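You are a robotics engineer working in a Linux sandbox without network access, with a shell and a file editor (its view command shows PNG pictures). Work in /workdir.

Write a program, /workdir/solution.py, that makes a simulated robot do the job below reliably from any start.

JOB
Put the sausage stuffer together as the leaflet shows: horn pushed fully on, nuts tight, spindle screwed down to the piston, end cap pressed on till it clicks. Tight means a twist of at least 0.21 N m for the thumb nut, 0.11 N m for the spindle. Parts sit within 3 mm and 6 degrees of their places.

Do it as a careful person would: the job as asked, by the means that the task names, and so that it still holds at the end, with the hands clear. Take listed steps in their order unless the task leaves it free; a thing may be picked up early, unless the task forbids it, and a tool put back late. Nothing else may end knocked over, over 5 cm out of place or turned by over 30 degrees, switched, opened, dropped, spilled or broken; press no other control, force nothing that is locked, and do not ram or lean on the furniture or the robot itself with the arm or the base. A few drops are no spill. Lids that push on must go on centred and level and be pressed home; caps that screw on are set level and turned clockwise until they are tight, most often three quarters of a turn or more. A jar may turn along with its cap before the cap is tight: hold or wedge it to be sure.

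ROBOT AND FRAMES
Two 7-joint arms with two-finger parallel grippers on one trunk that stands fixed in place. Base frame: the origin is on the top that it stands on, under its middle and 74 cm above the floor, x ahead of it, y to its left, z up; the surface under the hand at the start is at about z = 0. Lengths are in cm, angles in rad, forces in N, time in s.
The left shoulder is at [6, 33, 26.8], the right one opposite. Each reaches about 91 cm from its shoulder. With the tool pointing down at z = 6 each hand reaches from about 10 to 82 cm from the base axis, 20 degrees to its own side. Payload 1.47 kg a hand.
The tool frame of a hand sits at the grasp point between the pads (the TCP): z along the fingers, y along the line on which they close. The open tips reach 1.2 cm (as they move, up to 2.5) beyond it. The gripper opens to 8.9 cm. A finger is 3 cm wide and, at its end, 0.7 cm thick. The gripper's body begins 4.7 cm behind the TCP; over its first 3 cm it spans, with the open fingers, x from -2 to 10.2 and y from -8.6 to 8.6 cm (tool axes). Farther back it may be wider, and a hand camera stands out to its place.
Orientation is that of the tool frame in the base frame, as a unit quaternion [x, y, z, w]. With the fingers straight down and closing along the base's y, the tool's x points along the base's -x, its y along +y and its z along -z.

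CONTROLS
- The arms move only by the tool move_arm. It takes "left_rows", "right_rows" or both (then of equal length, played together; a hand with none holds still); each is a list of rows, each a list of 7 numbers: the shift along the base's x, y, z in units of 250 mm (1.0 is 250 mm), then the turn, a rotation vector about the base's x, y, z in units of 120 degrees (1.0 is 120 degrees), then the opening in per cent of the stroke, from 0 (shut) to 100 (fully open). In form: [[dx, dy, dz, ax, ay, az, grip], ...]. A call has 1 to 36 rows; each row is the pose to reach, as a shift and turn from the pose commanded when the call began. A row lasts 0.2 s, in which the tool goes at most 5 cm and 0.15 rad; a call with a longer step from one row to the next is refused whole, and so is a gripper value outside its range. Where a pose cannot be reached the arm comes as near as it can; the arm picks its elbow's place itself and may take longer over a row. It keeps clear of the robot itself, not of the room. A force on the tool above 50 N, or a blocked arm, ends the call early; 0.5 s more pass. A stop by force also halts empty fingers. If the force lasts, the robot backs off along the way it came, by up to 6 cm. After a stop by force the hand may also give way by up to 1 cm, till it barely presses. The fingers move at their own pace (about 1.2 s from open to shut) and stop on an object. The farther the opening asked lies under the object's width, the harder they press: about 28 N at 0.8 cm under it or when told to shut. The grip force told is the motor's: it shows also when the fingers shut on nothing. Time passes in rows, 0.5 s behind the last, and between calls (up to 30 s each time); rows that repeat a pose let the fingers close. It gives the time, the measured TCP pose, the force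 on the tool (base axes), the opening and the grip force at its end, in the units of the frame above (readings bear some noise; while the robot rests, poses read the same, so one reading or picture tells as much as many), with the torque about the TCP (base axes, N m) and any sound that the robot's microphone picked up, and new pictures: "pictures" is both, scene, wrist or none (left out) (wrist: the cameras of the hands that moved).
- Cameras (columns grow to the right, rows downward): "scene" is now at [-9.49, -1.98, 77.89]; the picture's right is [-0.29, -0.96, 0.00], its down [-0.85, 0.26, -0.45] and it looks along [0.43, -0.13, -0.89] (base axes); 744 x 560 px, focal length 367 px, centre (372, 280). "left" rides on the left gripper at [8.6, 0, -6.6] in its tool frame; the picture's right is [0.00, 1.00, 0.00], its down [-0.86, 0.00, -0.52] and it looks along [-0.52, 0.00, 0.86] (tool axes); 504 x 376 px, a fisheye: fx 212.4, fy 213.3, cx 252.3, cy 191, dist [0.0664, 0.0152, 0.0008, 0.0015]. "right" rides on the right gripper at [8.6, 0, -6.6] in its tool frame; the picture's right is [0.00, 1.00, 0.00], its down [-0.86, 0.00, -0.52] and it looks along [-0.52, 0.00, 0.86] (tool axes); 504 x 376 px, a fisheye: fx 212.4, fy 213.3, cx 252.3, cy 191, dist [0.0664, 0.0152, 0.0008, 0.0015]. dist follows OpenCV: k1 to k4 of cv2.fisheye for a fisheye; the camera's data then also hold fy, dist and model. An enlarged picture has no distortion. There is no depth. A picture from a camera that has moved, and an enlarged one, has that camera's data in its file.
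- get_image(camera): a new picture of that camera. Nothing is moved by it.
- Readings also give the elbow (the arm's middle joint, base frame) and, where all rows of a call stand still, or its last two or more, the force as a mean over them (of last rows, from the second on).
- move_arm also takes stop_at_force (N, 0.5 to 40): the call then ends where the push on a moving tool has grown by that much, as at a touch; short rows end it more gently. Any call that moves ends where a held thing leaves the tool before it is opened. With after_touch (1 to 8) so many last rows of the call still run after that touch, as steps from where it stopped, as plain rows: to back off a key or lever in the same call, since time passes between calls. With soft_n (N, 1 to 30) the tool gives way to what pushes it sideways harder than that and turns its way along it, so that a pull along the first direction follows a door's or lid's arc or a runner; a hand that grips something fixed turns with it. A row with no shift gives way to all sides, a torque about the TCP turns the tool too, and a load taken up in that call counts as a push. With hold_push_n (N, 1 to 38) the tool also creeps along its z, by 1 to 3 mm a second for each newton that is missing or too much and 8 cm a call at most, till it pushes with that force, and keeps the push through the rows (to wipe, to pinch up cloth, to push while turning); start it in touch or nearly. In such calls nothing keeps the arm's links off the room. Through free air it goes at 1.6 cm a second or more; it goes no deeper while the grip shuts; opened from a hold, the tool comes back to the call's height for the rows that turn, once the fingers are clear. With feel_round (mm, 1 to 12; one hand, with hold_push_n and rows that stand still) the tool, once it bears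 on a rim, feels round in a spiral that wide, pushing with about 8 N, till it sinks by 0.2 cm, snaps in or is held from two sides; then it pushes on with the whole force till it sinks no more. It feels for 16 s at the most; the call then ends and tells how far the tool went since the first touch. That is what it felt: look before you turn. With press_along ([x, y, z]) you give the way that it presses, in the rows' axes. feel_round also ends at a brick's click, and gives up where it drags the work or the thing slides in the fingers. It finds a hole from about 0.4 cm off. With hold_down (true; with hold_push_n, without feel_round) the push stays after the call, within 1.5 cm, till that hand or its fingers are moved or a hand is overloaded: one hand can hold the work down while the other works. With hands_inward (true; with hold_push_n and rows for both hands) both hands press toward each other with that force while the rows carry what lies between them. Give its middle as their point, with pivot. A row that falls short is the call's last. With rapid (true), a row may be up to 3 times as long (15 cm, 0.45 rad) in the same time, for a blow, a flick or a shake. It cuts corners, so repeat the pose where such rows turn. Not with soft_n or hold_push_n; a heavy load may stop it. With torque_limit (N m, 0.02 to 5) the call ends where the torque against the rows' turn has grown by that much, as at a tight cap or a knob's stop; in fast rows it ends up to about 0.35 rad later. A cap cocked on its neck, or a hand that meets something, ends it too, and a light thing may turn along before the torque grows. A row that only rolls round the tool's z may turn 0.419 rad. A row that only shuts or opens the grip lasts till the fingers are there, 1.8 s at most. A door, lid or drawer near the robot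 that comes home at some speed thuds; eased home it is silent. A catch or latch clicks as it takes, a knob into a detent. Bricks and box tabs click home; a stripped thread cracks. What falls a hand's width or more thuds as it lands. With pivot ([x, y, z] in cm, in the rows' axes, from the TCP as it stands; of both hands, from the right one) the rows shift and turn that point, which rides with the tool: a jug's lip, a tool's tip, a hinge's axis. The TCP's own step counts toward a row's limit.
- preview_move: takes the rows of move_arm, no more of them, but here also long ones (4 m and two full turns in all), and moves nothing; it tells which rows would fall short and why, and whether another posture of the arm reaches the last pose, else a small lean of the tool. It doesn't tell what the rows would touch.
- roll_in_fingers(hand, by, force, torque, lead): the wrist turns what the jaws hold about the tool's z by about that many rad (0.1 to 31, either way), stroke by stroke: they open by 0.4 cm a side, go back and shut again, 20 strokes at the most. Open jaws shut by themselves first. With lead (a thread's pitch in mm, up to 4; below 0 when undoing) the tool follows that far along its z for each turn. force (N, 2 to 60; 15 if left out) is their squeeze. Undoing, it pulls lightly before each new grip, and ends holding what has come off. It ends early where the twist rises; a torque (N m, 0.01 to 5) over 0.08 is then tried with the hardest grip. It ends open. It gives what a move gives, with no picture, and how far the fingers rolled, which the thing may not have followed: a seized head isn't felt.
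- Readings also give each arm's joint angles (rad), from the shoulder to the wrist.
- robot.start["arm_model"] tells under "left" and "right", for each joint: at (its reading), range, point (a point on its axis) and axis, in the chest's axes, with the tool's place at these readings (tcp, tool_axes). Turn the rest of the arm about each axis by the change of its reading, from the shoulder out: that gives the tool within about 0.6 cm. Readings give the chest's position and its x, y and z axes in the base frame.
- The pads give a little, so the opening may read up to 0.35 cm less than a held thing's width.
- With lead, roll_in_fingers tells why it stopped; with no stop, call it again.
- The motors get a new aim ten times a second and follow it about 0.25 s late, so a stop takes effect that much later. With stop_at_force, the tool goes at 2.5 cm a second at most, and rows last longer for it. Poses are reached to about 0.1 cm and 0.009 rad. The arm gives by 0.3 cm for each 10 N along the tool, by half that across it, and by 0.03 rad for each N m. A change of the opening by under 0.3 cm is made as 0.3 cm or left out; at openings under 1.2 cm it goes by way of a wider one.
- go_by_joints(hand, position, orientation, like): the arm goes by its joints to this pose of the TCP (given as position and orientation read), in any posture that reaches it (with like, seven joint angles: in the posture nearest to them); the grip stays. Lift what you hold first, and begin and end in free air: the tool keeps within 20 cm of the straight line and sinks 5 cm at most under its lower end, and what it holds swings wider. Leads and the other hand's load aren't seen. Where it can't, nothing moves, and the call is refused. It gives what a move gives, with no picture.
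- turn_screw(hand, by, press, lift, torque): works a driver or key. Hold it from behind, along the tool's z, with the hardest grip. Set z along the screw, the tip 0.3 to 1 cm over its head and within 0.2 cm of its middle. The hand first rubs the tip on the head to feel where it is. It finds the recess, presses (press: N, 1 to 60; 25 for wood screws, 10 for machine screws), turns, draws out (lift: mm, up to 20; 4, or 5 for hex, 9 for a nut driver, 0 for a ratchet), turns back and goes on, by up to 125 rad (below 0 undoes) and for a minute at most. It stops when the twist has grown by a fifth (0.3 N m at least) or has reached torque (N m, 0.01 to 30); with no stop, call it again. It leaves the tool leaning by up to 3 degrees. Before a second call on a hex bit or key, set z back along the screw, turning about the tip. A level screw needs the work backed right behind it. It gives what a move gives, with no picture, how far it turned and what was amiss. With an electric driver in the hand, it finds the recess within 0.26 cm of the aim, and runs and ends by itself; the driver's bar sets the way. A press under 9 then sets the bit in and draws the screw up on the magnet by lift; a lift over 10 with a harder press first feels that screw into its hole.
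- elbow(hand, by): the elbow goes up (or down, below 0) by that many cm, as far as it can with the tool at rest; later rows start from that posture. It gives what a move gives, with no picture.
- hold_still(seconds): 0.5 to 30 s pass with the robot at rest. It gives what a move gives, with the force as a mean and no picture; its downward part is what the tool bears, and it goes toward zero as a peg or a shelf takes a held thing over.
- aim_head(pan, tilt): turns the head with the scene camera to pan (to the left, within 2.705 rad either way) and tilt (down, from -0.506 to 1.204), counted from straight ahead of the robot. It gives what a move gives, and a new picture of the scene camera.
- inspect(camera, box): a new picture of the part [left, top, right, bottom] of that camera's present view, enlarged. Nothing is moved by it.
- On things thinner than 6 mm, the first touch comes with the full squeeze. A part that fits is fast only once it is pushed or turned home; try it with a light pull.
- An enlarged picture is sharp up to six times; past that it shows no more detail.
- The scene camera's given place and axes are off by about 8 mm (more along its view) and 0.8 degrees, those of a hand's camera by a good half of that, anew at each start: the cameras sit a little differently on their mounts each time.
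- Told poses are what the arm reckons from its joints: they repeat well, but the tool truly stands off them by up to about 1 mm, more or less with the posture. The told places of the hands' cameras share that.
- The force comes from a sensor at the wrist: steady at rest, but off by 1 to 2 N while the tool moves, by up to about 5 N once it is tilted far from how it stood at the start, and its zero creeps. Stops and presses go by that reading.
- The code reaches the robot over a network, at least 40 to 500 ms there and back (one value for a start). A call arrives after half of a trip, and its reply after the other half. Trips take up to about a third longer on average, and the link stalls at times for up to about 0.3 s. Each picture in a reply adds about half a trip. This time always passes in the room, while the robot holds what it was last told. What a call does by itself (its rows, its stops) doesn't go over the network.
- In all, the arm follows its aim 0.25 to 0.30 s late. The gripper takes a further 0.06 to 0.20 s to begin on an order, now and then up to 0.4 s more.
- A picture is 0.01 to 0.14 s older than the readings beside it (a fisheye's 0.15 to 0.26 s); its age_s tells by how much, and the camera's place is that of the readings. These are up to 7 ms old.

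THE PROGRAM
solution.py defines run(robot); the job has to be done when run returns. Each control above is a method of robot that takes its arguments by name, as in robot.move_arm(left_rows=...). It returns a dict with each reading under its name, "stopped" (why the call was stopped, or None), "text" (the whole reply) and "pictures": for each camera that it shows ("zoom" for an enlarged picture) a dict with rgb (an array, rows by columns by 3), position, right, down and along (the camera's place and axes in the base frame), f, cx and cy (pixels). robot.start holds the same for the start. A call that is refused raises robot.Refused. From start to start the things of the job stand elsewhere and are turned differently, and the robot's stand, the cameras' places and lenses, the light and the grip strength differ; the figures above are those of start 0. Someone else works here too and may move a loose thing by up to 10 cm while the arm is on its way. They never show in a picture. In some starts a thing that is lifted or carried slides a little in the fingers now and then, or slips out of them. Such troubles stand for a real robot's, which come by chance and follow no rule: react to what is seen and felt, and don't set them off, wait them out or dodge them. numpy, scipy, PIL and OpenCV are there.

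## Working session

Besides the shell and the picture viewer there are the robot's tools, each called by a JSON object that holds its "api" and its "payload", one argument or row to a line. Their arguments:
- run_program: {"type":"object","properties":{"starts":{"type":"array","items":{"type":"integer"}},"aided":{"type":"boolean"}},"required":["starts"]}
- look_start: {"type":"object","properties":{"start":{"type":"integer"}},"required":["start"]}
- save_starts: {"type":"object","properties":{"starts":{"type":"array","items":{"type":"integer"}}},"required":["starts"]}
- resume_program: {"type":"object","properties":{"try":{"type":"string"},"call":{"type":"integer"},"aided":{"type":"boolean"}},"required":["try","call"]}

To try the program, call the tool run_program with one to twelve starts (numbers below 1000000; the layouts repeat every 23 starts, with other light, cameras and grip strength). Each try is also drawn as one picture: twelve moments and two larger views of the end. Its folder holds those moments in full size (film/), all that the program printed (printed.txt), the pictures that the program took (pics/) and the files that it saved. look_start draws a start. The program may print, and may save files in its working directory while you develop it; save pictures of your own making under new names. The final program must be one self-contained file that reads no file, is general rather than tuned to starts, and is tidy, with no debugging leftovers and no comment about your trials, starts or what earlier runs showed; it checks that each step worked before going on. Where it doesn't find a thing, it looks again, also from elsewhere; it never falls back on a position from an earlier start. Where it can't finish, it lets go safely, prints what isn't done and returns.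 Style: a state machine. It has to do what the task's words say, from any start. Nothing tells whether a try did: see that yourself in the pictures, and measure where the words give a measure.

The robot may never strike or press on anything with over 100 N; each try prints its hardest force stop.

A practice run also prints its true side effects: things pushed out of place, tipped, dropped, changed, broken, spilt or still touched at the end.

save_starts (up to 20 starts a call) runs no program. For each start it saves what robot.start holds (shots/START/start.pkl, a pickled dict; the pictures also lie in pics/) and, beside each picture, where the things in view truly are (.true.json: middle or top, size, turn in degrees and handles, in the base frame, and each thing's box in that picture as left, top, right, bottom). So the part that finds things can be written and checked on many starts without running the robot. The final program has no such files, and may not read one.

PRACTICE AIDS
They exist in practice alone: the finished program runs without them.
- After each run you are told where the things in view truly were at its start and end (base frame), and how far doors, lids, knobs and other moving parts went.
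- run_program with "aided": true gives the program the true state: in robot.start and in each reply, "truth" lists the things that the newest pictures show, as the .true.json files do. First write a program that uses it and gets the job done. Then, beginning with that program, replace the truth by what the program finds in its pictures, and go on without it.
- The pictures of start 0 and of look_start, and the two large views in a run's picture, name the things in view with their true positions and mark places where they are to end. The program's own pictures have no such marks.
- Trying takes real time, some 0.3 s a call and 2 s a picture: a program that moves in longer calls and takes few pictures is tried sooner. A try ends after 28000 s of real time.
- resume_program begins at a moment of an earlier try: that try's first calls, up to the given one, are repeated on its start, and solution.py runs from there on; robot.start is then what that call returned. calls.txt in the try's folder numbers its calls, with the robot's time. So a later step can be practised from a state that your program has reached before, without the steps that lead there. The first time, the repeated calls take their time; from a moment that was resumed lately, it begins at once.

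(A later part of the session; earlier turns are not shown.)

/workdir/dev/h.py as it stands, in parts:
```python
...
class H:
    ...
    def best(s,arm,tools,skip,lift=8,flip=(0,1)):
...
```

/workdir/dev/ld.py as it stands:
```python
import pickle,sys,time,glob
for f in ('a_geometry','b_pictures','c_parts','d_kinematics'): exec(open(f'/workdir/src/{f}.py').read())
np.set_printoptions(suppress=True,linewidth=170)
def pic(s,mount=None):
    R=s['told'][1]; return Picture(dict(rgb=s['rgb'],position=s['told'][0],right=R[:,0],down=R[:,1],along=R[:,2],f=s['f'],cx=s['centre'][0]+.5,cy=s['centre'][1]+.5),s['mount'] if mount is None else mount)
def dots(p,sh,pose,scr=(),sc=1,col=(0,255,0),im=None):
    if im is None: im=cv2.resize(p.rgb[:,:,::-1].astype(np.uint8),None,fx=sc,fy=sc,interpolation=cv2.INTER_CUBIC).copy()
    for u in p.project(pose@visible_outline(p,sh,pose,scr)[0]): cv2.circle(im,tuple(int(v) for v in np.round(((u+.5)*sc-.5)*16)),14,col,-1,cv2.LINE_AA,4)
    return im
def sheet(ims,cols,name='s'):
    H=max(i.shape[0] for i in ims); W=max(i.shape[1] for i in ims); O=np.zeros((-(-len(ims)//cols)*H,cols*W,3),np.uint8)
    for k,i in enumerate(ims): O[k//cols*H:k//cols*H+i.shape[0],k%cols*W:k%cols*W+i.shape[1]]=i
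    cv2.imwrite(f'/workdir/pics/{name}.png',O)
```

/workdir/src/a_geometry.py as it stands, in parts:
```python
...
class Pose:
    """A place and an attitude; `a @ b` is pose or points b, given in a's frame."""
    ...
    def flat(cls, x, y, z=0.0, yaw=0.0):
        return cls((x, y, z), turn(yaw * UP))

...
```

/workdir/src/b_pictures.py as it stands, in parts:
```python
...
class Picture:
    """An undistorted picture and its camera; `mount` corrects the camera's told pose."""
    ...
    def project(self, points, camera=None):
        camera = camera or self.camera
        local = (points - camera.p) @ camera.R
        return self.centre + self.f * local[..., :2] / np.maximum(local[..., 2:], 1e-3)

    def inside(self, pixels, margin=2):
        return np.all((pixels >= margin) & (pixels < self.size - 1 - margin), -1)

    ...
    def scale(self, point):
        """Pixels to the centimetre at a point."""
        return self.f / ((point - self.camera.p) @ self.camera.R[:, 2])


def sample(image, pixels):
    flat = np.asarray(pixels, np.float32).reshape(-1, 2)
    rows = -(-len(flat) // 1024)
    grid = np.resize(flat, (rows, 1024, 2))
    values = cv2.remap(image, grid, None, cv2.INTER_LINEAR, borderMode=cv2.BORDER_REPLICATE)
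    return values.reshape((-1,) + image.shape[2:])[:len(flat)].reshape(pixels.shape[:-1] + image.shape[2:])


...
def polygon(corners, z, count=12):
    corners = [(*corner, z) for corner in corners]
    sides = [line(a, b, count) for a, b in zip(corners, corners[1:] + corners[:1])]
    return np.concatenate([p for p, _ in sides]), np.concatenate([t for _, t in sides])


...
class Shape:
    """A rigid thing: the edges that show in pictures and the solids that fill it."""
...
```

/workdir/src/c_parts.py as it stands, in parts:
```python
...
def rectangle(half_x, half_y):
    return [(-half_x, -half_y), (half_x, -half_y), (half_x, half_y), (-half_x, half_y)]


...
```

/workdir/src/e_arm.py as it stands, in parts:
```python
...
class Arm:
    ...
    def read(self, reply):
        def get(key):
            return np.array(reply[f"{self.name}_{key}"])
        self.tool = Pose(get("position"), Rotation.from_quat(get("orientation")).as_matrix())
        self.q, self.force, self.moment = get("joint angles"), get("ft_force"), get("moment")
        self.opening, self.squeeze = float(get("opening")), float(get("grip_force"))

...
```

View /workdir/pics/s.png

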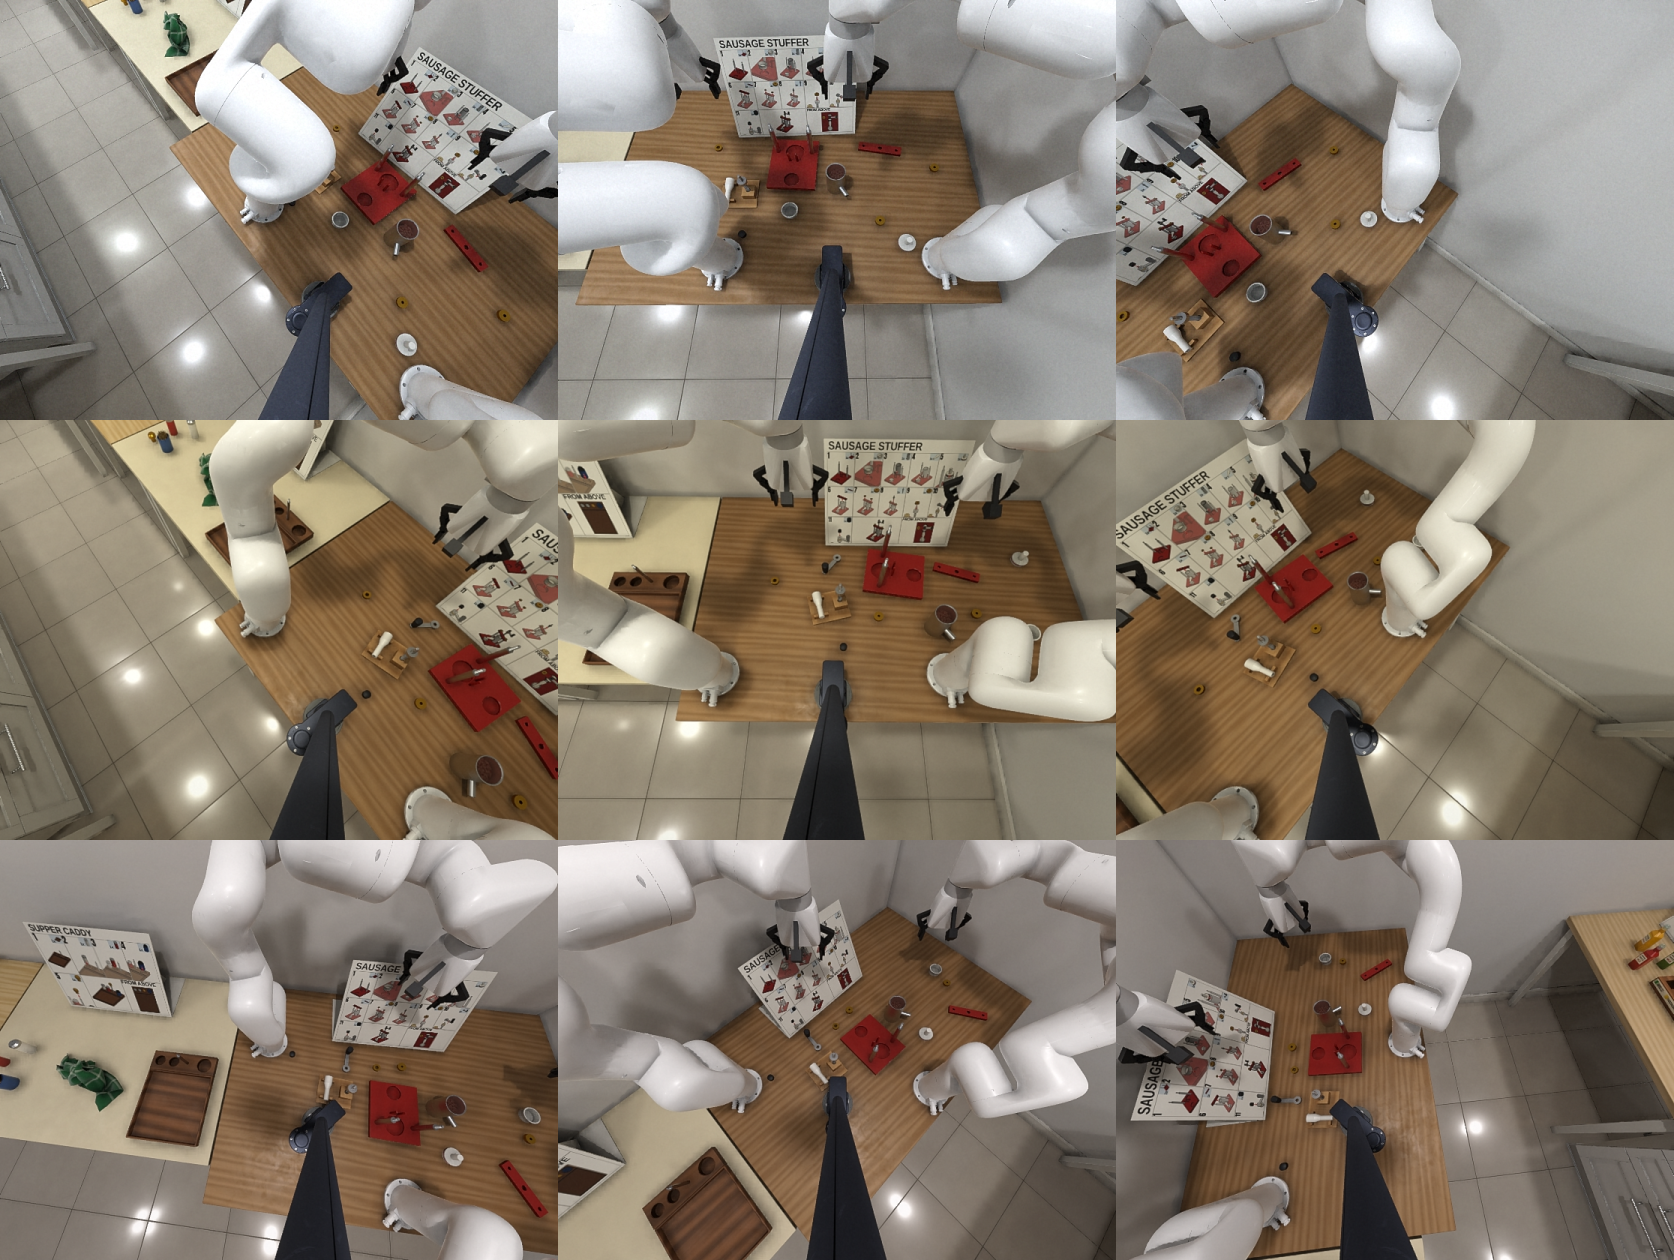

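```bash
cd /workdir; for i in 5 7 8 9 10 11 12 13 14 15; do echo "--- e$i"; cat dev/e$i.py; done; tail -25 runs/017_start4/printed.txt | cut -c1-260
```

```text
--- e5
def run(robot):
    h=H(robot); L,R=h.L,h.R
    try:
        goto(R,tool_down((36,-34,38),PI),h.things())
        h.calibrate(L,(-2.2,3.1,1.8,.2)); goto(L,tool_down((30,42,38),PI),h.things())
        h.calibrate(R,(2.2,3.1,-1.8,-.2)); h.ck('cal')
        h.pick(R,'dish',round_grasps(1.1,5.2),7.0,spread=(.5,.5,0,0,0,0),shut=4.6)
        B=h.P['base'][1]; T=spun(B@Pose((0,DISH_Y,1.0))); i=h.carry(R,'dish',T,8)
        hd=h.inhand(R,'dish',(.3,.3,.3,.05,.05,0)); B=h.see(R,'base',(.3,.3,.1,0,0,.02)); h.P['base']=(BASE,B)
        T=spun(B@Pose((0,DISH_Y,1.0)))[i]; print(h.exact(R,T.shifted(1.3*UP)@hd.inverse()))
        h.push(R,'dish',-2*UP,5); h.report(R,'dish',h.cell.call('hold_still',seconds=.5))
        h.release(R,7.0); h.P['dish']=(DISH,h.see(R,'dish',(.3,.3,.3,.05,.05,0))); print('dish',(B.inverse()@h.P['dish'][1]).p); h.ck('dish')
        G=round_grasps(8.0,6.0,[PI/4,3*PI/4,-PI/4,-3*PI/4]); h.pick(R,'barrel',G,8.0,lift=8)
        T=[B@Pose((0,AXIS_Y,1.0))]; _,_,_,q=h.best(R,[T[0].shifted(10*UP)@h.held().inverse()],['barrel'],6); h.go(R,q,['barrel'])
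        R.move(T[0].shifted(5*UP)@h.held().inverse()); h.cell.call('hold_still',seconds=.5)
        hd=h.inhand(R,'barrel'); B=h.see(R,'base',(.3,.3,.1,0,0,.02)); h.P['base']=(BASE,B); T=B@Pose((0,AXIS_Y,1.0))
        print(h.exact(R,T.shifted(4*UP)@hd.inverse())); h.push(R,'barrel',-5*UP,6); h.report(R,'barrel',h.cell.call('hold_still',seconds=.5))
        h.release(R,8.0,10); h.P['barrel']=(BARREL,h.see(R,'barrel',(.3,.3,.3,.02,.02,.1))); print('barrel',(B.inverse()@h.P['barrel'][1]).p); h.ck('barrel')
    finally: save_shots()
--- e7
def run(robot):
    h=H(robot,'/workdir/runs/010_start4/ck_hornready.pkl'); L,R=h.L,h.R
    try:
        B=h.P['base'][1]; h.P['barrel']=(BARREL,B@Pose((0,AXIS_Y,1.0))); d=B.R[:,1]
        L.move(L.tool.shifted(-2.5*d)); h.cell.call('hold_still',seconds=.5)
        hd=h.inhand(L,'horn',(.3,.3,.3,.1,0,.05)); Bar=h.see(L,'barrel',(.1,.1,.1,0,0,.05),radius=.3); h.P['barrel']=(BARREL,Bar); T=Bar@Pose((0,-SPOUT_END-4.1,SPOUT_Z)); d=T.R[:,1]
        print(h.exact(L,T.shifted(-.3*d)@hd.inverse())); h.ck('hornready'); t0=L.tool
        for k in range(14):
            r=L.move(L.tool.shifted(.25*d),.25,rest=2); h.report(L,'horn',r)
            if np.linalg.norm(L.force)>25: break
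            if k in(3,7): h.snap(L,L.tool@cube((0,0,2),5),'push')
        h.snap(L,L.tool@cube((0,0,2),5),'push')
        goto(R,view_pose(B@vec(0,0,5),PI/2+.3,30,.5),h.things()); h.cell.call('hold_still',seconds=.5); h.snap(R,cube(B@vec(0,0,5),8),'side')
    finally: save_shots()
--- e8
def run(robot):
    h=H(robot,'/workdir/runs/011_start4/ck_hornready.pkl'); L,R=h.L,h.R
    try:
        B=h.P['base'][1]; d=h.P['barrel'][1].R[:,1]
        h.push(L,'horn',3.4*d,20,step=.2); h.report(L,'horn',h.cell.call('hold_still',seconds=.5))
        h.push(L,'horn',-.2*d,30); h.release(L,4.6,10); P=h.see(L,'horn',(.3,.5,.1,.02,0,.05)); h.P['horn']=(HORN,P); print('horn',(B.inverse()@P).p)
        goto(L,tool_down((30,42,38),PI),h.things()); h.ck('horn')
        h.pick(R,'piston',round_grasps(2.8,1.8),4.0,spread=(.5,.5,0,0,0,0))
        T=spun(B@Pose((0,AXIS_Y,11.0))); i=h.carry(R,'piston',T,6)
        hd=h.inhand(R,'piston',(.3,.3,.3,.05,.05,0)); h.P['barrel']=(BARREL,B@Pose((0,AXIS_Y,1.))); Bar=h.see(R,'barrel',(.2,.2,.1,0,0,.05)); h.P['barrel']=(BARREL,Bar)
        T=Pose(Bar@vec(0,0,10),T[i].R); print(h.exact(R,T.shifted(.4*UP)@hd.inverse())); h.ck('pistonready')
        for k in range(16):
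            r=R.move(R.tool.shifted(-.35*UP),.35,rest=1); h.report(R,'piston',r)
            if np.linalg.norm(R.force)>18: break
        h.snap(R,R.tool@cube((0,0,2),4),'push'); h.ck('pistonin')
    finally: save_shots()
--- e9
def run(robot):
    h=H(robot,'/workdir/runs/012_start4/ck_pistonin.pkl'); L,R=h.L,h.R
    try:
        B=h.P['base'][1]; R.move(R.tool.shifted(.55*UP)); h.release(R,3.2,10); h.P['piston']=(PISTON,B@Pose((0,AXIS_Y,7.8)))
        h.pick(R,'crossbar',round_grasps(.2,3.2,[0,PI]),5.0)
        T=spun(B@Pose((0,AXIS_Y,15.8)),[0,PI]); i=h.carry(R,'crossbar',T,4)
        hd=h.inhand(R,'crossbar',(.3,.3,.3,.02,.05,.05)); B=h.see(R,'base',(.2,.2,.1,0,0,.02),bounds=vec(0,4.5,13)); h.P['base']=(BASE,B)
        T=spun(B@Pose((0,AXIS_Y,15.8)),[0,PI])[i]; print(h.exact(R,T.shifted(.4*UP)@hd.inverse())); h.ck('barready')
        h.push(R,'crossbar',-3.8*UP,6); h.report(R,'crossbar',h.cell.call('hold_still',seconds=.5)); h.release(R,5.0,7)
        h.P['crossbar']=(CROSSBAR,B@Pose((0,AXIS_Y,13))); h.P['crossbar']=(CROSSBAR,h.see(R,'crossbar',(.2,.2,.2,.02,.02,.02)))
        h.pick(R,'nut2',round_grasps(.3,3.0),5.0,spread=(.5,.5,0,0,0,0))
        T=spun(B@Pose((5.8,AXIS_Y,15.8))); i=h.carry(R,'nut2',T,4)
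        hd=h.inhand(R,'nut2',(.3,.3,.1,.02,.05,0)); B=h.see(R,'base',(.2,.2,.1,0,0,.02),bounds=vec(5.8,4.5,13)); h.P['base']=(BASE,B)
        T=spun(B@Pose((5.8,AXIS_Y,15.8)))[i]; print(h.exact(R,T.shifted(.3*UP)@hd.inverse()))
        h.push(R,'nut2',-1.5*UP,4,step=.15); h.report(R,'nut2',h.cell.call('hold_still',seconds=.5)); h.ck('nutready'); print(R.q)
        r=h.cell.call('roll_in_fingers',hand='right',by=6.3,lead=1.25,torque=.3); h.report(R,'nut2',r); print(r['text'][-600:],R.q,r['time']); h.snap(R,R.tool@cube((0,0,2),3.5),'roll')
    finally: save_shots()
--- e10
def run(robot):
    h=H(robot,'/workdir/runs/013_start4/ck_nutready.pkl'); L,R=h.L,h.R
    B=h.P['base'][1]; k='nut2'
    top=R.tool.shifted(.45*UP)
    def trial(name,off,f):
        R.move(Pose(R.tool.p*vec(1,1,0)+top.p*UP,R.tool.R),.5); h.exact(R,top.shifted(B.R@vec(*off,0))); t=h.cell.call('hold_still',seconds=.5)['time']
        r=f(); print(name,off,round(r['time']-t,1),end=''); h.report(R,k,r)
    down=lambda **o: (lambda: R.move(R.tool.shifted(-1.6*UP),.2,**o))
    for off in ((0,0),(0,.1),(.1,0),(-.1,0),(0,.2)): trial('A',off,down(stop_at_force=14))
    for off in ((0,0),(0,.1),(.1,0),(-.1,0),(0,.2)): trial('B',off,down(stop_at_force=14,soft_n=1.5))
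    for off in ((0,0),(.1,0),(0,.3)): trial('C',off,lambda: h.cell.call('move_arm',right_rows=[R.row(R.tool)]*6,hold_push_n=8,feel_round=3))
    for off in ((0,0),(.1,0)): trial('D',off,lambda: h.cell.call('move_arm',right_rows=[R.row(R.tool)]*12,hold_push_n=8,soft_n=1.5))
    h.inhand(R,'nut2',(.3,.3,.1,.02,.05,0))
--- e11
def run(robot):
    h=H(robot,'/workdir/runs/013_start4/ck_nutready.pkl'); L,R=h.L,h.R
    B=h.P['base'][1]; k='nut2'
    r=R.move(R.tool.shifted(-1.3*UP),.2,stop_at_force=10,soft_n=1.5); h.report(R,k,r)
    N=R.tool@h.held(); print('tool',R.tool.p,'nut',N.p)
    def nut():
        h.cell.call('hold_still',seconds=.5); Q=h.see(R,k,(.3,.3,.3,0,0,0)); h.P[k]=(NUT,Q); print('  nut at',Q.p.round(2),'tool',R.tool.p.round(2),'q7',R.q[6],[t['centre'] for t in h.robot.r.get_image(camera='right')['truth'] if 'nut' in t['name']])
    R.set_grip(4.2); nut()
    c=vec(33.47,-1.79,R.tool.p[2]); h.exact(R,Pose(c,tool_down(c,tool_yaw(R.tool)).R))
    def roll(by,**o):
        t=h.cell.call('hold_still',seconds=.5)['time']; r=h.cell.call('roll_in_fingers',hand='right',by=by,lead=1.25,**o); print('roll',by,o,round(r['time']-t,1),r['stopped'],brief(R,r)); R.grip=R.opening; nut()
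    roll(12.6,torque=.3); h.ck('threaded')
    y0=tool_yaw(R.tool); s=-1 if R.q[6]<0 else 1
    for dy in (0,PI/2,PI):
        h.exact(R,tool_down(vec(*c[:2],R.tool.p[2]),y0+s*dy)); f0=np.array(h.cell.call('hold_still',seconds=.5)['right_mean force']); R.set_grip(0); f=np.array(h.cell.call('hold_still',seconds=.5)['right_mean force'])
        print('grip yaw',round(np.degrees(tool_yaw(R.tool))),'F in tool',(R.tool.R.T@(f-f0)).round(1),R.tool.p.round(2),R.opening); R.set_grip(4.2)
    roll(31,torque=.3); roll(10,torque=.3); h.ck('nut1')
--- e12
def run(robot):
    h=H(robot,'/workdir/runs/015_start4/ck_nut1.pkl'); L,R=h.L,h.R
    try:
        B=Pose.flat(29.308,4.183,0,-1.6236); h.P['base']=(BASE,B); h.P['nut2']=(NUT,B@Pose((5.8,4.5,14.2)))
        h.release(R,4.5,6); h.spin_cal(R); goto(R,tool_down((36,-34,38),PI),h.things()); h.spin_cal(L); h.ck('cal2')
        h.pick(L,'spindle',round_grasps(7.3,2.8),4.8,lift=7,spread=(.5,.5,0,0,0,0))
        hd=h.inhand(L,'spindle',(.3,.3,.1,.03,.03,0)); print('held',hd.p,hd.R[:,2]); h.snap(L,L.tool@hd@cube((0,0,1),1.5),'tip')
        T=spun(B@Pose((0,AXIS_Y,14.2))); i=h.carry(L,'spindle',T,4)
        hd=h.inhand(L,'spindle',(.3,.3,.1,.03,.03,0)); X=h.see(L,'crossbar',(.2,.2,.05,0,0,.02)); print('bar',X.p)
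        T=Pose(X@vec(0,0,1.2),T[i].R); print(h.exact(L,T.shifted(.3*UP)@hd.inverse())); h.ck('spready')
        h.push(L,'spindle',-1.8*UP,10,step=.2,soft_n=1.5); h.snap(L,cube(T.p,1.5),'in'); h.ck('spin')
    finally: save_shots()
--- e13
def run(robot):
    h=H(robot,'/workdir/runs/016_start4/ck_spin.pkl'); L,R=h.L,h.R
    B=h.P['base'][1]
    def tr(n): return [(t['centre'],t['yaw'],t['tilt']) for t in h.robot.get_image(camera='scene')['truth'] if n in t['name']]
    try:
        c=L.tool.p.copy(); print(c, np.degrees(L.tool.R[:2,2])); h.exact(L,tool_down(vec(33.76,3.97,c[2]),tool_yaw(L.tool)))
        for _ in range(3):
            r=h.cell.call('roll_in_fingers',hand='left',by=31,lead=3,torque=.16); print('roll',r['time'],r['stopped'],brief(L,r),L.tool.p,tr('spindle'),tr('piston')); L.grip=L.opening
            if r['stopped']: break
        h.release(L,4.8,5); h.P['spindle']=(SPINDLE,B@Pose((0,4.5,12))); S=h.see(L,'spindle',(.3,.3,.3,0,0,0)); h.P['spindle']=(SPINDLE,S); print('spindle',S.p); h.ck('spindle')
        h.pick(L,'ring',round_grasps(.2,2.6),4.6,spread=(.5,.5,0,0,0,0))
        T=spun(S@Pose((0,0,11.6))); i=h.carry(L,'ring',T,4)
        hd=h.inhand(L,'ring',(.3,.3,.1,.02,.05,0)); print('held',hd.p); S=h.see(L,'spindle',(.2,.2,.03,0,0,0)); h.P['spindle']=(SPINDLE,S)
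        T=Pose(S@vec(0,0,11.6),T[i].R); print(h.exact(L,T.shifted(-.5*UP)@hd.inverse())); h.ck('ringready')
        h.push(L,'ring',-2.8*UP,10,step=.2,soft_n=1.5); h.snap(L,L.tool@cube((0,0,2),2.5),'in'); print(tr('ring')); h.ck('ringon')
    finally: save_shots()
--- e14
def run(robot):
    h=H(robot,'/workdir/runs/017_start4/ck_spindle.pkl'); L,R=h.L,h.R
    B=h.P['base'][1]
    def tr(n): return [(t['centre'],t['yaw'],t['foot_top_z']) for t in h.robot.get_image(camera='scene')['truth'] if n in t['name']]
    goto(R,view_pose(B@vec(0,4.5,12),.5,24,.9),h.things(),.3); h.cell.call('hold_still',seconds=.5); h.snap(R,cube(B@vec(0,4.5,12),2),'gap'); goto(R,tool_down((36,-34,38),PI),h.things())
    L.move(L.tool.shifted(-5*UP),1.); L.set_grip(0); print(L.q, brief(L,h.cell.call('hold_still',seconds=.5)))
    for d in [.1,.1,.1]+[-.06]*14:
        r=L.move(Pose(L.tool.p,turn(d*UP)@L.tool.R),rest=1); print(round(np.degrees(tool_yaw(L.tool)),1),L.moment[2],L.force[2],extra(r),end=' | ')
        if abs(L.moment[2])>.3: break
    print(tr('spindle'),tr('piston'),tr('base'))
--- e15
def run(robot):
    h=H(robot,'/workdir/runs/017_start4/ck_ringon.pkl'); L,R=h.L,h.R
    B=h.P['base'][1]
    def tr(n): return [(t['centre'],t['yaw'],t['foot_top_z']) for t in h.robot.get_image(camera='scene')['truth'] if n in t['name']]
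    try:
        h.release(L,4.4,6); S=Pose.flat(*h.P['spindle'][1].p,np.radians(-86)); h.P['spindle']=(SPINDLE,S); h.P['ring']=(RING,S@Pose((0,0,8.8)))
        h.pick(L,'crank',round_grasps(.2,2.6,[0,PI]),4.6)
        T=S@Pose((0,0,11.6)); h.carry(L,'crank',[T],4)
        hd=h.inhand(L,'crank',(.3,.3,.1,.02,.05,.05)); print('held',hd.p); S=h.see(L,'spindle',(.2,.2,.03,0,0,0)); h.P['spindle']=(SPINDLE,S)
        T=S@Pose((0,0,11.6)); print(h.exact(L,T.shifted(.2*UP)@hd.inverse())); h.ck('crankready')
        h.push(L,'crank',-2.6*UP,10,step=.2,soft_n=1.5); h.snap(L,L.tool@cube((0,0,2),2.5),'in'); print(tr('crank')); h.release(L,4.4,6); h.P['crank']=(CRANK,S@Pose((0,0,9.6))); h.see(L,'crank',(.2,.2,.2,.03,.03,.1))
        goto(L,tool_down((25,52,42),PI),h.things()); h.ck('crankon')
        h.pick(R,'cap',round_grasps(.3,2.2),4.2,spread=(.5,.5,0,0,0,0))
        T=spun(S@Pose((0,0,11.6))); i=h.carry(R,'cap',T,4)
        hd=h.inhand(R,'cap',(.3,.3,.1,.02,.05,0)); print('held',hd.p); C=h.see(R,'crank',(.2,.2,.03,0,0,.05)); 
        T=Pose(C@vec(0,0,2),T[i].R); print(h.exact(R,T.shifted(.3*UP)@hd.inverse())); h.ck('capready')
        for k in range(14):
            r=R.move(R.tool.shifted(-.2*UP),.2,rest=1,soft_n=2); h.report(R,'cap',r)
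            if np.linalg.norm(R.force)>30: break
        h.snap(R,R.tool@cube((0,0,2),2.5),'in'); print(tr('cap'))
    finally: save_shots()
[33.74  3.92 23.  ] [-1.78081724 -0.4323795 ]
roll 598.7 None F[ 0.3 -0.1 -0.2] M[0.01 0.02 0.01] o4.16 g0.1 ['fingers rolled: 16.581', 'strokes: 6'] [33.71  3.97 22.47] [([33.8, 4.0, 18.5], 34.0, 0)] [([33.9, 4.1, 9.9], -123.0, 0)]
roll 661.9 None F[ 0.2 -0.3  0. ] M[0.05 0.02 0.  ] o4.16 g0.1 ['fingers rolled: 15.708', 'strokes: 6'] [33.76  3.98 22.01] [([33.8, 4.0, 18.1], -147.0, 0)] [([33.9, 4.1, 9.9], -123.0, 0)]
roll 698.6 the twist at the wrist rose to the torque asked for F[ 0.2 -0.6 -0.2] M[0.09 0.03 0.  ] o4.16 g0.1 ['fingers rolled: 5.044', 'strokes: 4', 'stopped: the twist at the wrist rose to the torque asked for'] [33.79  3.99 21.83] [([33.8, 4.0, 18.0], -86.0
 see spindle sup 0.63 d [ 0.083 -0.052  0.252] [0. 0. 0.]
spindle [33.74541484  3.86515314 12.25154214]
== CK spindle 318 t 703.9 real 213
 best left 4 safety 5.64 [-0.12 -0.12  0.    2.49 -0.    0.77 -0.82]
 route 4 1.33
 see ring sup 0.97 d [-0.017 -0.068  0.   ] [0. 0. 0.]
 down [ 0.01  0.01 -0.01] F[ 0.3 -0.4 -0.3] M[0.06 0.03 0.01] o4.55 g0.0 
 shut F[ 0.4 -0.2 -0.1] M[0.04 0.03 0.  ] o2.59 g28.1 
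 lifted F[ 0.2 -0.4 -0.5] M[0.06 0.02 0.  ] o2.59 g28.3 
 best left 2 safety 4.36 [ 0.81 -0.26  0.    2.09  0.    1.31 -0.81]
 route 2 1.76
 see ring sup 0.85 d [ 0.012 -0.001 -0.021] [ 0.17 -0.17 -0.  ]
held [-0.01192936  0.03035158  2.70083003]
 see spindle sup 0.57 d [-0.    -0.014 -0.011] [0. 0. 0.]
[-0.03226244  0.04074314  0.01823764]
== CK ringready 338 t 730.0 real 232
  ring in base [ 0.06  4.44 20.89] [ 0.2  0.2 59.6] F[-1.2  1.3  5.7] M[0.12 0.13 0.  ] o2.59 g27.9 
[([33.9, 3.9, 21.3], -33.0, 0)]
== CK ringon 342 t 735.1 real 240
```

```bash
cd /workdir; cat runs/015_start4/printed.txt | cut -c1-420 | tail -22; cat runs/012_start4/printed.txt | cut -c1-300 | head -30; sed -n '205,250p' runs/015_start4/calls.txt | cut -c1-150
```

```text
  nut2 in base [ 5.8   4.41 15.02] [  -0.2   -0.  -149.8] F[-0.7 -0.4  0.3] M[ 0.   -0.06  0.02] o3.01 g28.2 ["stopped in row 7 (right hand): the force on the tool changed by as much as was asked's line, as far along as the tool got"]
tool [33.53 -1.8  17.66] nut [33.42058508 -1.75420418 14.93042213]
 see nut2 sup 0.67 d [-0.025  0.126  0.121] [0. 0. 0.]
  nut at [33.32 -1.83 15.05] tool [33.53 -1.79 17.66] q7 -2.765 [[20.6, -27.3, 0.7], [33.5, -1.8, 15.7]]
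roll 12.6 {'torque': 0.3} 42.6 None F[ 0.   0.1 -0.1] M[-0.01  0.01  0.01] o4.48 g0.0 ['fingers rolled: 12.601', 'strokes: 5']
 see nut2 sup 0.08 d [-0.021 -0.047  0.009] [0. 0. 0.]
  nut at [33.37 -1.83 15.06] tool [33.53 -1.83 17.37] q7 0.354 [[20.6, -27.3, 0.7], [33.5, -1.8, 15.4]]
== CK threaded 222 t 329.3 real 67
grip yaw -155 F in tool [-0.1  1.8 -0.2] [33.48 -1.86 17.36] 3.01
grip yaw -65 F in tool [-0.   2.5 -0. ] [33.52 -1.78 17.36] 3.01
grip yaw 25 F in tool [-0.  -1.7 -0.4] [33.46 -1.84 17.34] 3.01
roll 31 {'torque': 0.3} 66.7 None F[-0.1 -0.1  0.1] M[ 0.02 -0.01  0.01] o4.48 g0.0 ['fingers rolled: 21.118', 'strokes: 7']
 see nut2 sup 0.06 d [-0.04   0.023  0.058] [0. 0. 0.]
  nut at [33.37 -1.88 15.12] tool [33.51 -1.82 16.97] q7 2.616 [[20.6, -27.3, 0.7], [33.5, -1.8, 15.0]]
roll 10 {'torque': 0.3} 35.0 the twist at the wrist rose to the torque asked for F[-0.3  0.1  0.4] M[ 0.   -0.05  0.01] o4.52 g0.0 ['fingers rolled: 4.276', 'strokes: 4', 'stopped: the twist at the wrist rose to the torque asked for']
 see nut2 sup 0.10 d [-0.028 -0.065  0.039] [0. 0. 0.]
  nut at [33.44 -1.87 15.16] tool [33.39 -1.81 16.8 ] q7 0.833 [[20.6, -27.3, 0.7], [33.5, -1.8, 14.9]]
== CK nut1 246 t 460.1 real 224
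  horn in base [ 0.08 -3.76  5.28] [-0.7  0.5  0.4] F[-15.   -1.1   4.3] M[ 0.    0.09 -0.08] o2.56 g27.5 
  horn in base [ 0.07 -3.75  5.27] [-0.7  0.5  0.3] F[-14.9  -1.2   4.2] M[ 0.    0.1  -0.09] o2.56 g27.1 
  horn in base [ 0.09 -3.76  5.26] [-0.7  0.5  0.6] F[-12.5   0.4   4. ] M[-0.01  0.08 -0.1 ] o2.56 g28.0 
 see horn sup 0.91 d [-0.026 -0.05  -0.054] [ 0.8  -0.   -0.24]
horn [ 0.06077139 -3.81467959  5.20428384]
== CK horn 129 t 169.9 real 19
 best right 0 safety 1.52 [ 0.72 -0.8   0.35  2.88  0.29  1.04 -0.14]
 route 2 1.17
 see piston sup 0.86 d [-0.044  0.011  0.   ] [0. 0. 0.]
 down [-0.02  0.07  0.01] F[ 0.1  0.3 -0.1] M[-0.04  0.01  0.  ] o4.0 g0.0 
 shut F[0.  0.5 0. ] M[-0.05  0.01  0.01] o1.8 g27.9 
 lifted F[ 0.1  0.1 -0.3] M[-0.02  0.    0.  ] o1.8 g28.0 
 best right 11 safety 3.47 [ 0.93 -0.02  0.    2.07  0.    1.08 -0.08]
 route 2 1.19
 see piston sup 0.68 d [-0.014 -0.107 -0.03 ] [ 0.03 -0.19  0.  ]
 see barrel sup 0.90 d [-0.045 -0.013 -0.039] [0. 0. 0.]
[ 0.02136614  0.02589602 -0.01931088]
== CK pistonready 146 t 192.0 real 40
  piston in base [-0.07  4.49 10.97] [ -0.3  -0.1 -30.4] F[ 0.   0.1 -0.3] M[-0.01  0.    0.01] o1.8 g28.0 
  piston in base [-0.08  4.48 10.68] [ -0.3  -0.1 -30.4] F[-0.2  0.1 -0.2] M[-0.02 -0.03  0.01] o1.8 g28.0 
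  piston in base [-0.09  4.5  10.27] [ -0.2  -0.2 -30.4] F[-0.1  0.2 -0.2] M[-0.03 -0.02  0.01] o1.8 g28.0 
  piston in base [-0.11  4.5   9.97] [ -0.3  -0.1 -30.4] F[ 0.   0.1 -0.4] M[-0.02 -0.01  0.  ] o1.8 g27.6 
  piston in base [-0.11  4.48  9.61] [ -0.3  -0.1 -30.4] F[ 0.   0.  -0.4] M[0.   0.01 0.01] o1.8 g27.9 
  piston in base [-0.11  4.5   9.29] [ -0.3  -0.1 -30.4] F[ 0.   0.  -0.1] M[0.   0.01 0.01] o1.8 g28.6 
  piston in base [-0.09  4.48  8.89] [ -0.3  -0.1 -30.4] F[-0.1  0.2 -0.3] M[-0.03 -0.01  0.  ] o1.8 g27.7 
  piston in base [-0.1   4.51  8.57] [ -0.3  -0.1 -30.4] F[ 0.1  0.  -0.3] M[0.   0.02 0.  ] o1.8 g28.5 
  piston in base [-0.1   4.5   8.22] [ -0.3  -0.1 -30.4] F[ 0.1  0.  -0.2] M[-0.01  0.01  0.  ] o1.8 g28.5 
  piston in base [-0.07  4.48  7.83] [ -0.2  -0.2 -30.4] F[ 0.   0.1 -0.2] M[-0.01  0.    0.01] o1.8 g28.2 
  piston in base [-0.13  4.55  7.78] [  0.1  -0.1 -30.3] F[-0.8 -1.   4.3] M[-0.09  0.   -0.02] o1.8 g27.0 
  piston in base [-0.15  4.54  7.78] [ -0.   -0.  -30.3] F[-1.5 -2.9 10.5] M[-0.17  0.06 -0.01] o1.8 g28.2 
205 269.4 s inspect
206 269.6 s inspect
207 271.1 s move_arm
208 272.7 s move_arm
209 273.8 s hold_still
210 274.9 s hold_still
211 277.0 s move_arm
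212 278.3 s move_arm
213 279.4 s hold_still
214 279.5 s inspect
215 279.7 s get_image
216 280.8 s move_arm
217 281.9 s move_arm
218 283.0 s move_arm
219 284.1 s hold_still
220 326.7 s roll_in_fingers
221 327.8 s hold_still
222 327.9 s inspect
223 328.2 s get_image
224 329.3 s hold_still
225 330.4 s move_arm
226 331.5 s hold_still
227 333.0 s move_arm
228 334.1 s hold_still
229 335.3 s move_arm
230 339.0 s move_arm
231 340.1 s hold_still
232 341.3 s move_arm
233 342.4 s hold_still
234 343.7 s move_arm
235 347.4 s move_arm
236 348.5 s hold_still
237 349.9 s move_arm
238 351.1 s hold_still
239 352.3 s move_arm
240 353.4 s hold_still
241 420.1 s roll_in_fingers
242 421.1 s hold_still
243 421.3 s inspect
244 421.5 s get_image
245 422.6 s hold_still
246 457.6 s roll_in_fingers
247 458.7 s hold_still
248 458.8 s inspect
249 459.0 s get_image
250 460.1 s hold_still
```

```bash
cd /workdir
cat > dev/t3.py <<'E'
exec(open('/workdir/dev/ld.py').read())
def tint(rgb):
    logs = np.log(rgb + 4)
    return np.stack([logs[..., 0] - logs[..., 1], logs[..., 2] - logs[..., 1]], -1)
def level_grid(xs, ys, z=0.0):
    return np.stack(np.broadcast_arrays(xs[:, None], ys[None], z), -1).astype(float)
TABLE=Shape([polygon(rectangle(39,60),0,40)],[])
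def find_table(picture):
    wood=np.median(tint(sample(picture.smooth,picture.project(level_grid(np.arange(8,42.),np.arange(-30,30.))))).reshape(-1,2),0)
    is_wood=(np.linalg.norm(tint(picture.smooth)-wood,axis=2)<0.15).astype(np.float32)
    grid=level_grid(np.arange(-100,130.),np.arange(-130,130.)); best=(0,)
    for yaw in np.radians(np.arange(-80,81,2)):
        pts=Pose.flat(0,0,0,yaw)@grid; px=picture.project(pts)
        cover=cv2.blur(sample(is_wood,px)*picture.inside(px),(120,78),borderType=cv2.BORDER_CONSTANT)
        i=np.unravel_index(cover.argmax(),cover.shape)
        if cover[i]>best[0]: best=cover[i],Pose.flat(*pts[i],yaw)
    return best,wood
if __name__=='__main__':
    ims=[]
    for f in sorted(glob.glob('runs/021_start*/head.pkl')):
        d=pickle.load(open(f,'rb')); p=Picture(d['pans'][2]); t=time.time()
        (c,T),wood=find_table(p); Q,sup=fit(TABLE,T,[p],(2,2,1,0,0,.03),reaches=(10,7,5,3))
        print(f[5:16],round(c,2),wood.round(2),T.p.round(1),np.degrees(T.yaw).round(1),Q.p.round(1),np.degrees(Q.yaw).round(1),round(sup,2),round(time.time()-t,2))
        ims.append(cv2.resize(dots(p,TABLE,Q),None,fx=.6,fy=.6,interpolation=cv2.INTER_AREA))
    sheet(ims,4)
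E
python dev/t3.py
```

```text
021_start23 0.67 [ 0.33 -0.37] [33. -5.  0.] 0.0 [32.5 -5.6  0.5] -0.4 0.62 0.4
021_start24 0.65 [ 0.23 -0.27] [ 32. -19.   0.] 0.0 [ 32.  -19.6   1.9] -0.2 0.58 0.38
021_start25 0.6 [ 0.26 -0.34] [31. 14.  0.] 0.0 [30.7 13.9 -0.6] 0.6 0.52 0.38
021_start26 0.6 [ 0.28 -0.34] [ 33. -18.   0.] 0.0 [ 32.8 -18.5  -0.1] 0.5 0.5 0.35
021_start28 0.61 [ 0.34 -0.41] [22. 12.  0.] 0.0 [21.2 12.2  0.5] -0.6 0.51 0.34
021_start31 0.64 [ 0.27 -0.35] [32. 13.  0.] 0.0 [31.2 12.8 -0.6] 0.2 0.54 0.33
021_start34 0.66 [ 0.3  -0.48] [ 33. -15.   0.] 0.0 [ 32.  -15.9   1.1] -0.0 0.56 0.33
021_start41 0.67 [ 0.31 -0.35] [27.4 -9.7  0. ] 44.0 [ 27.5 -10.7   0.2] 44.6 0.59 0.32
```

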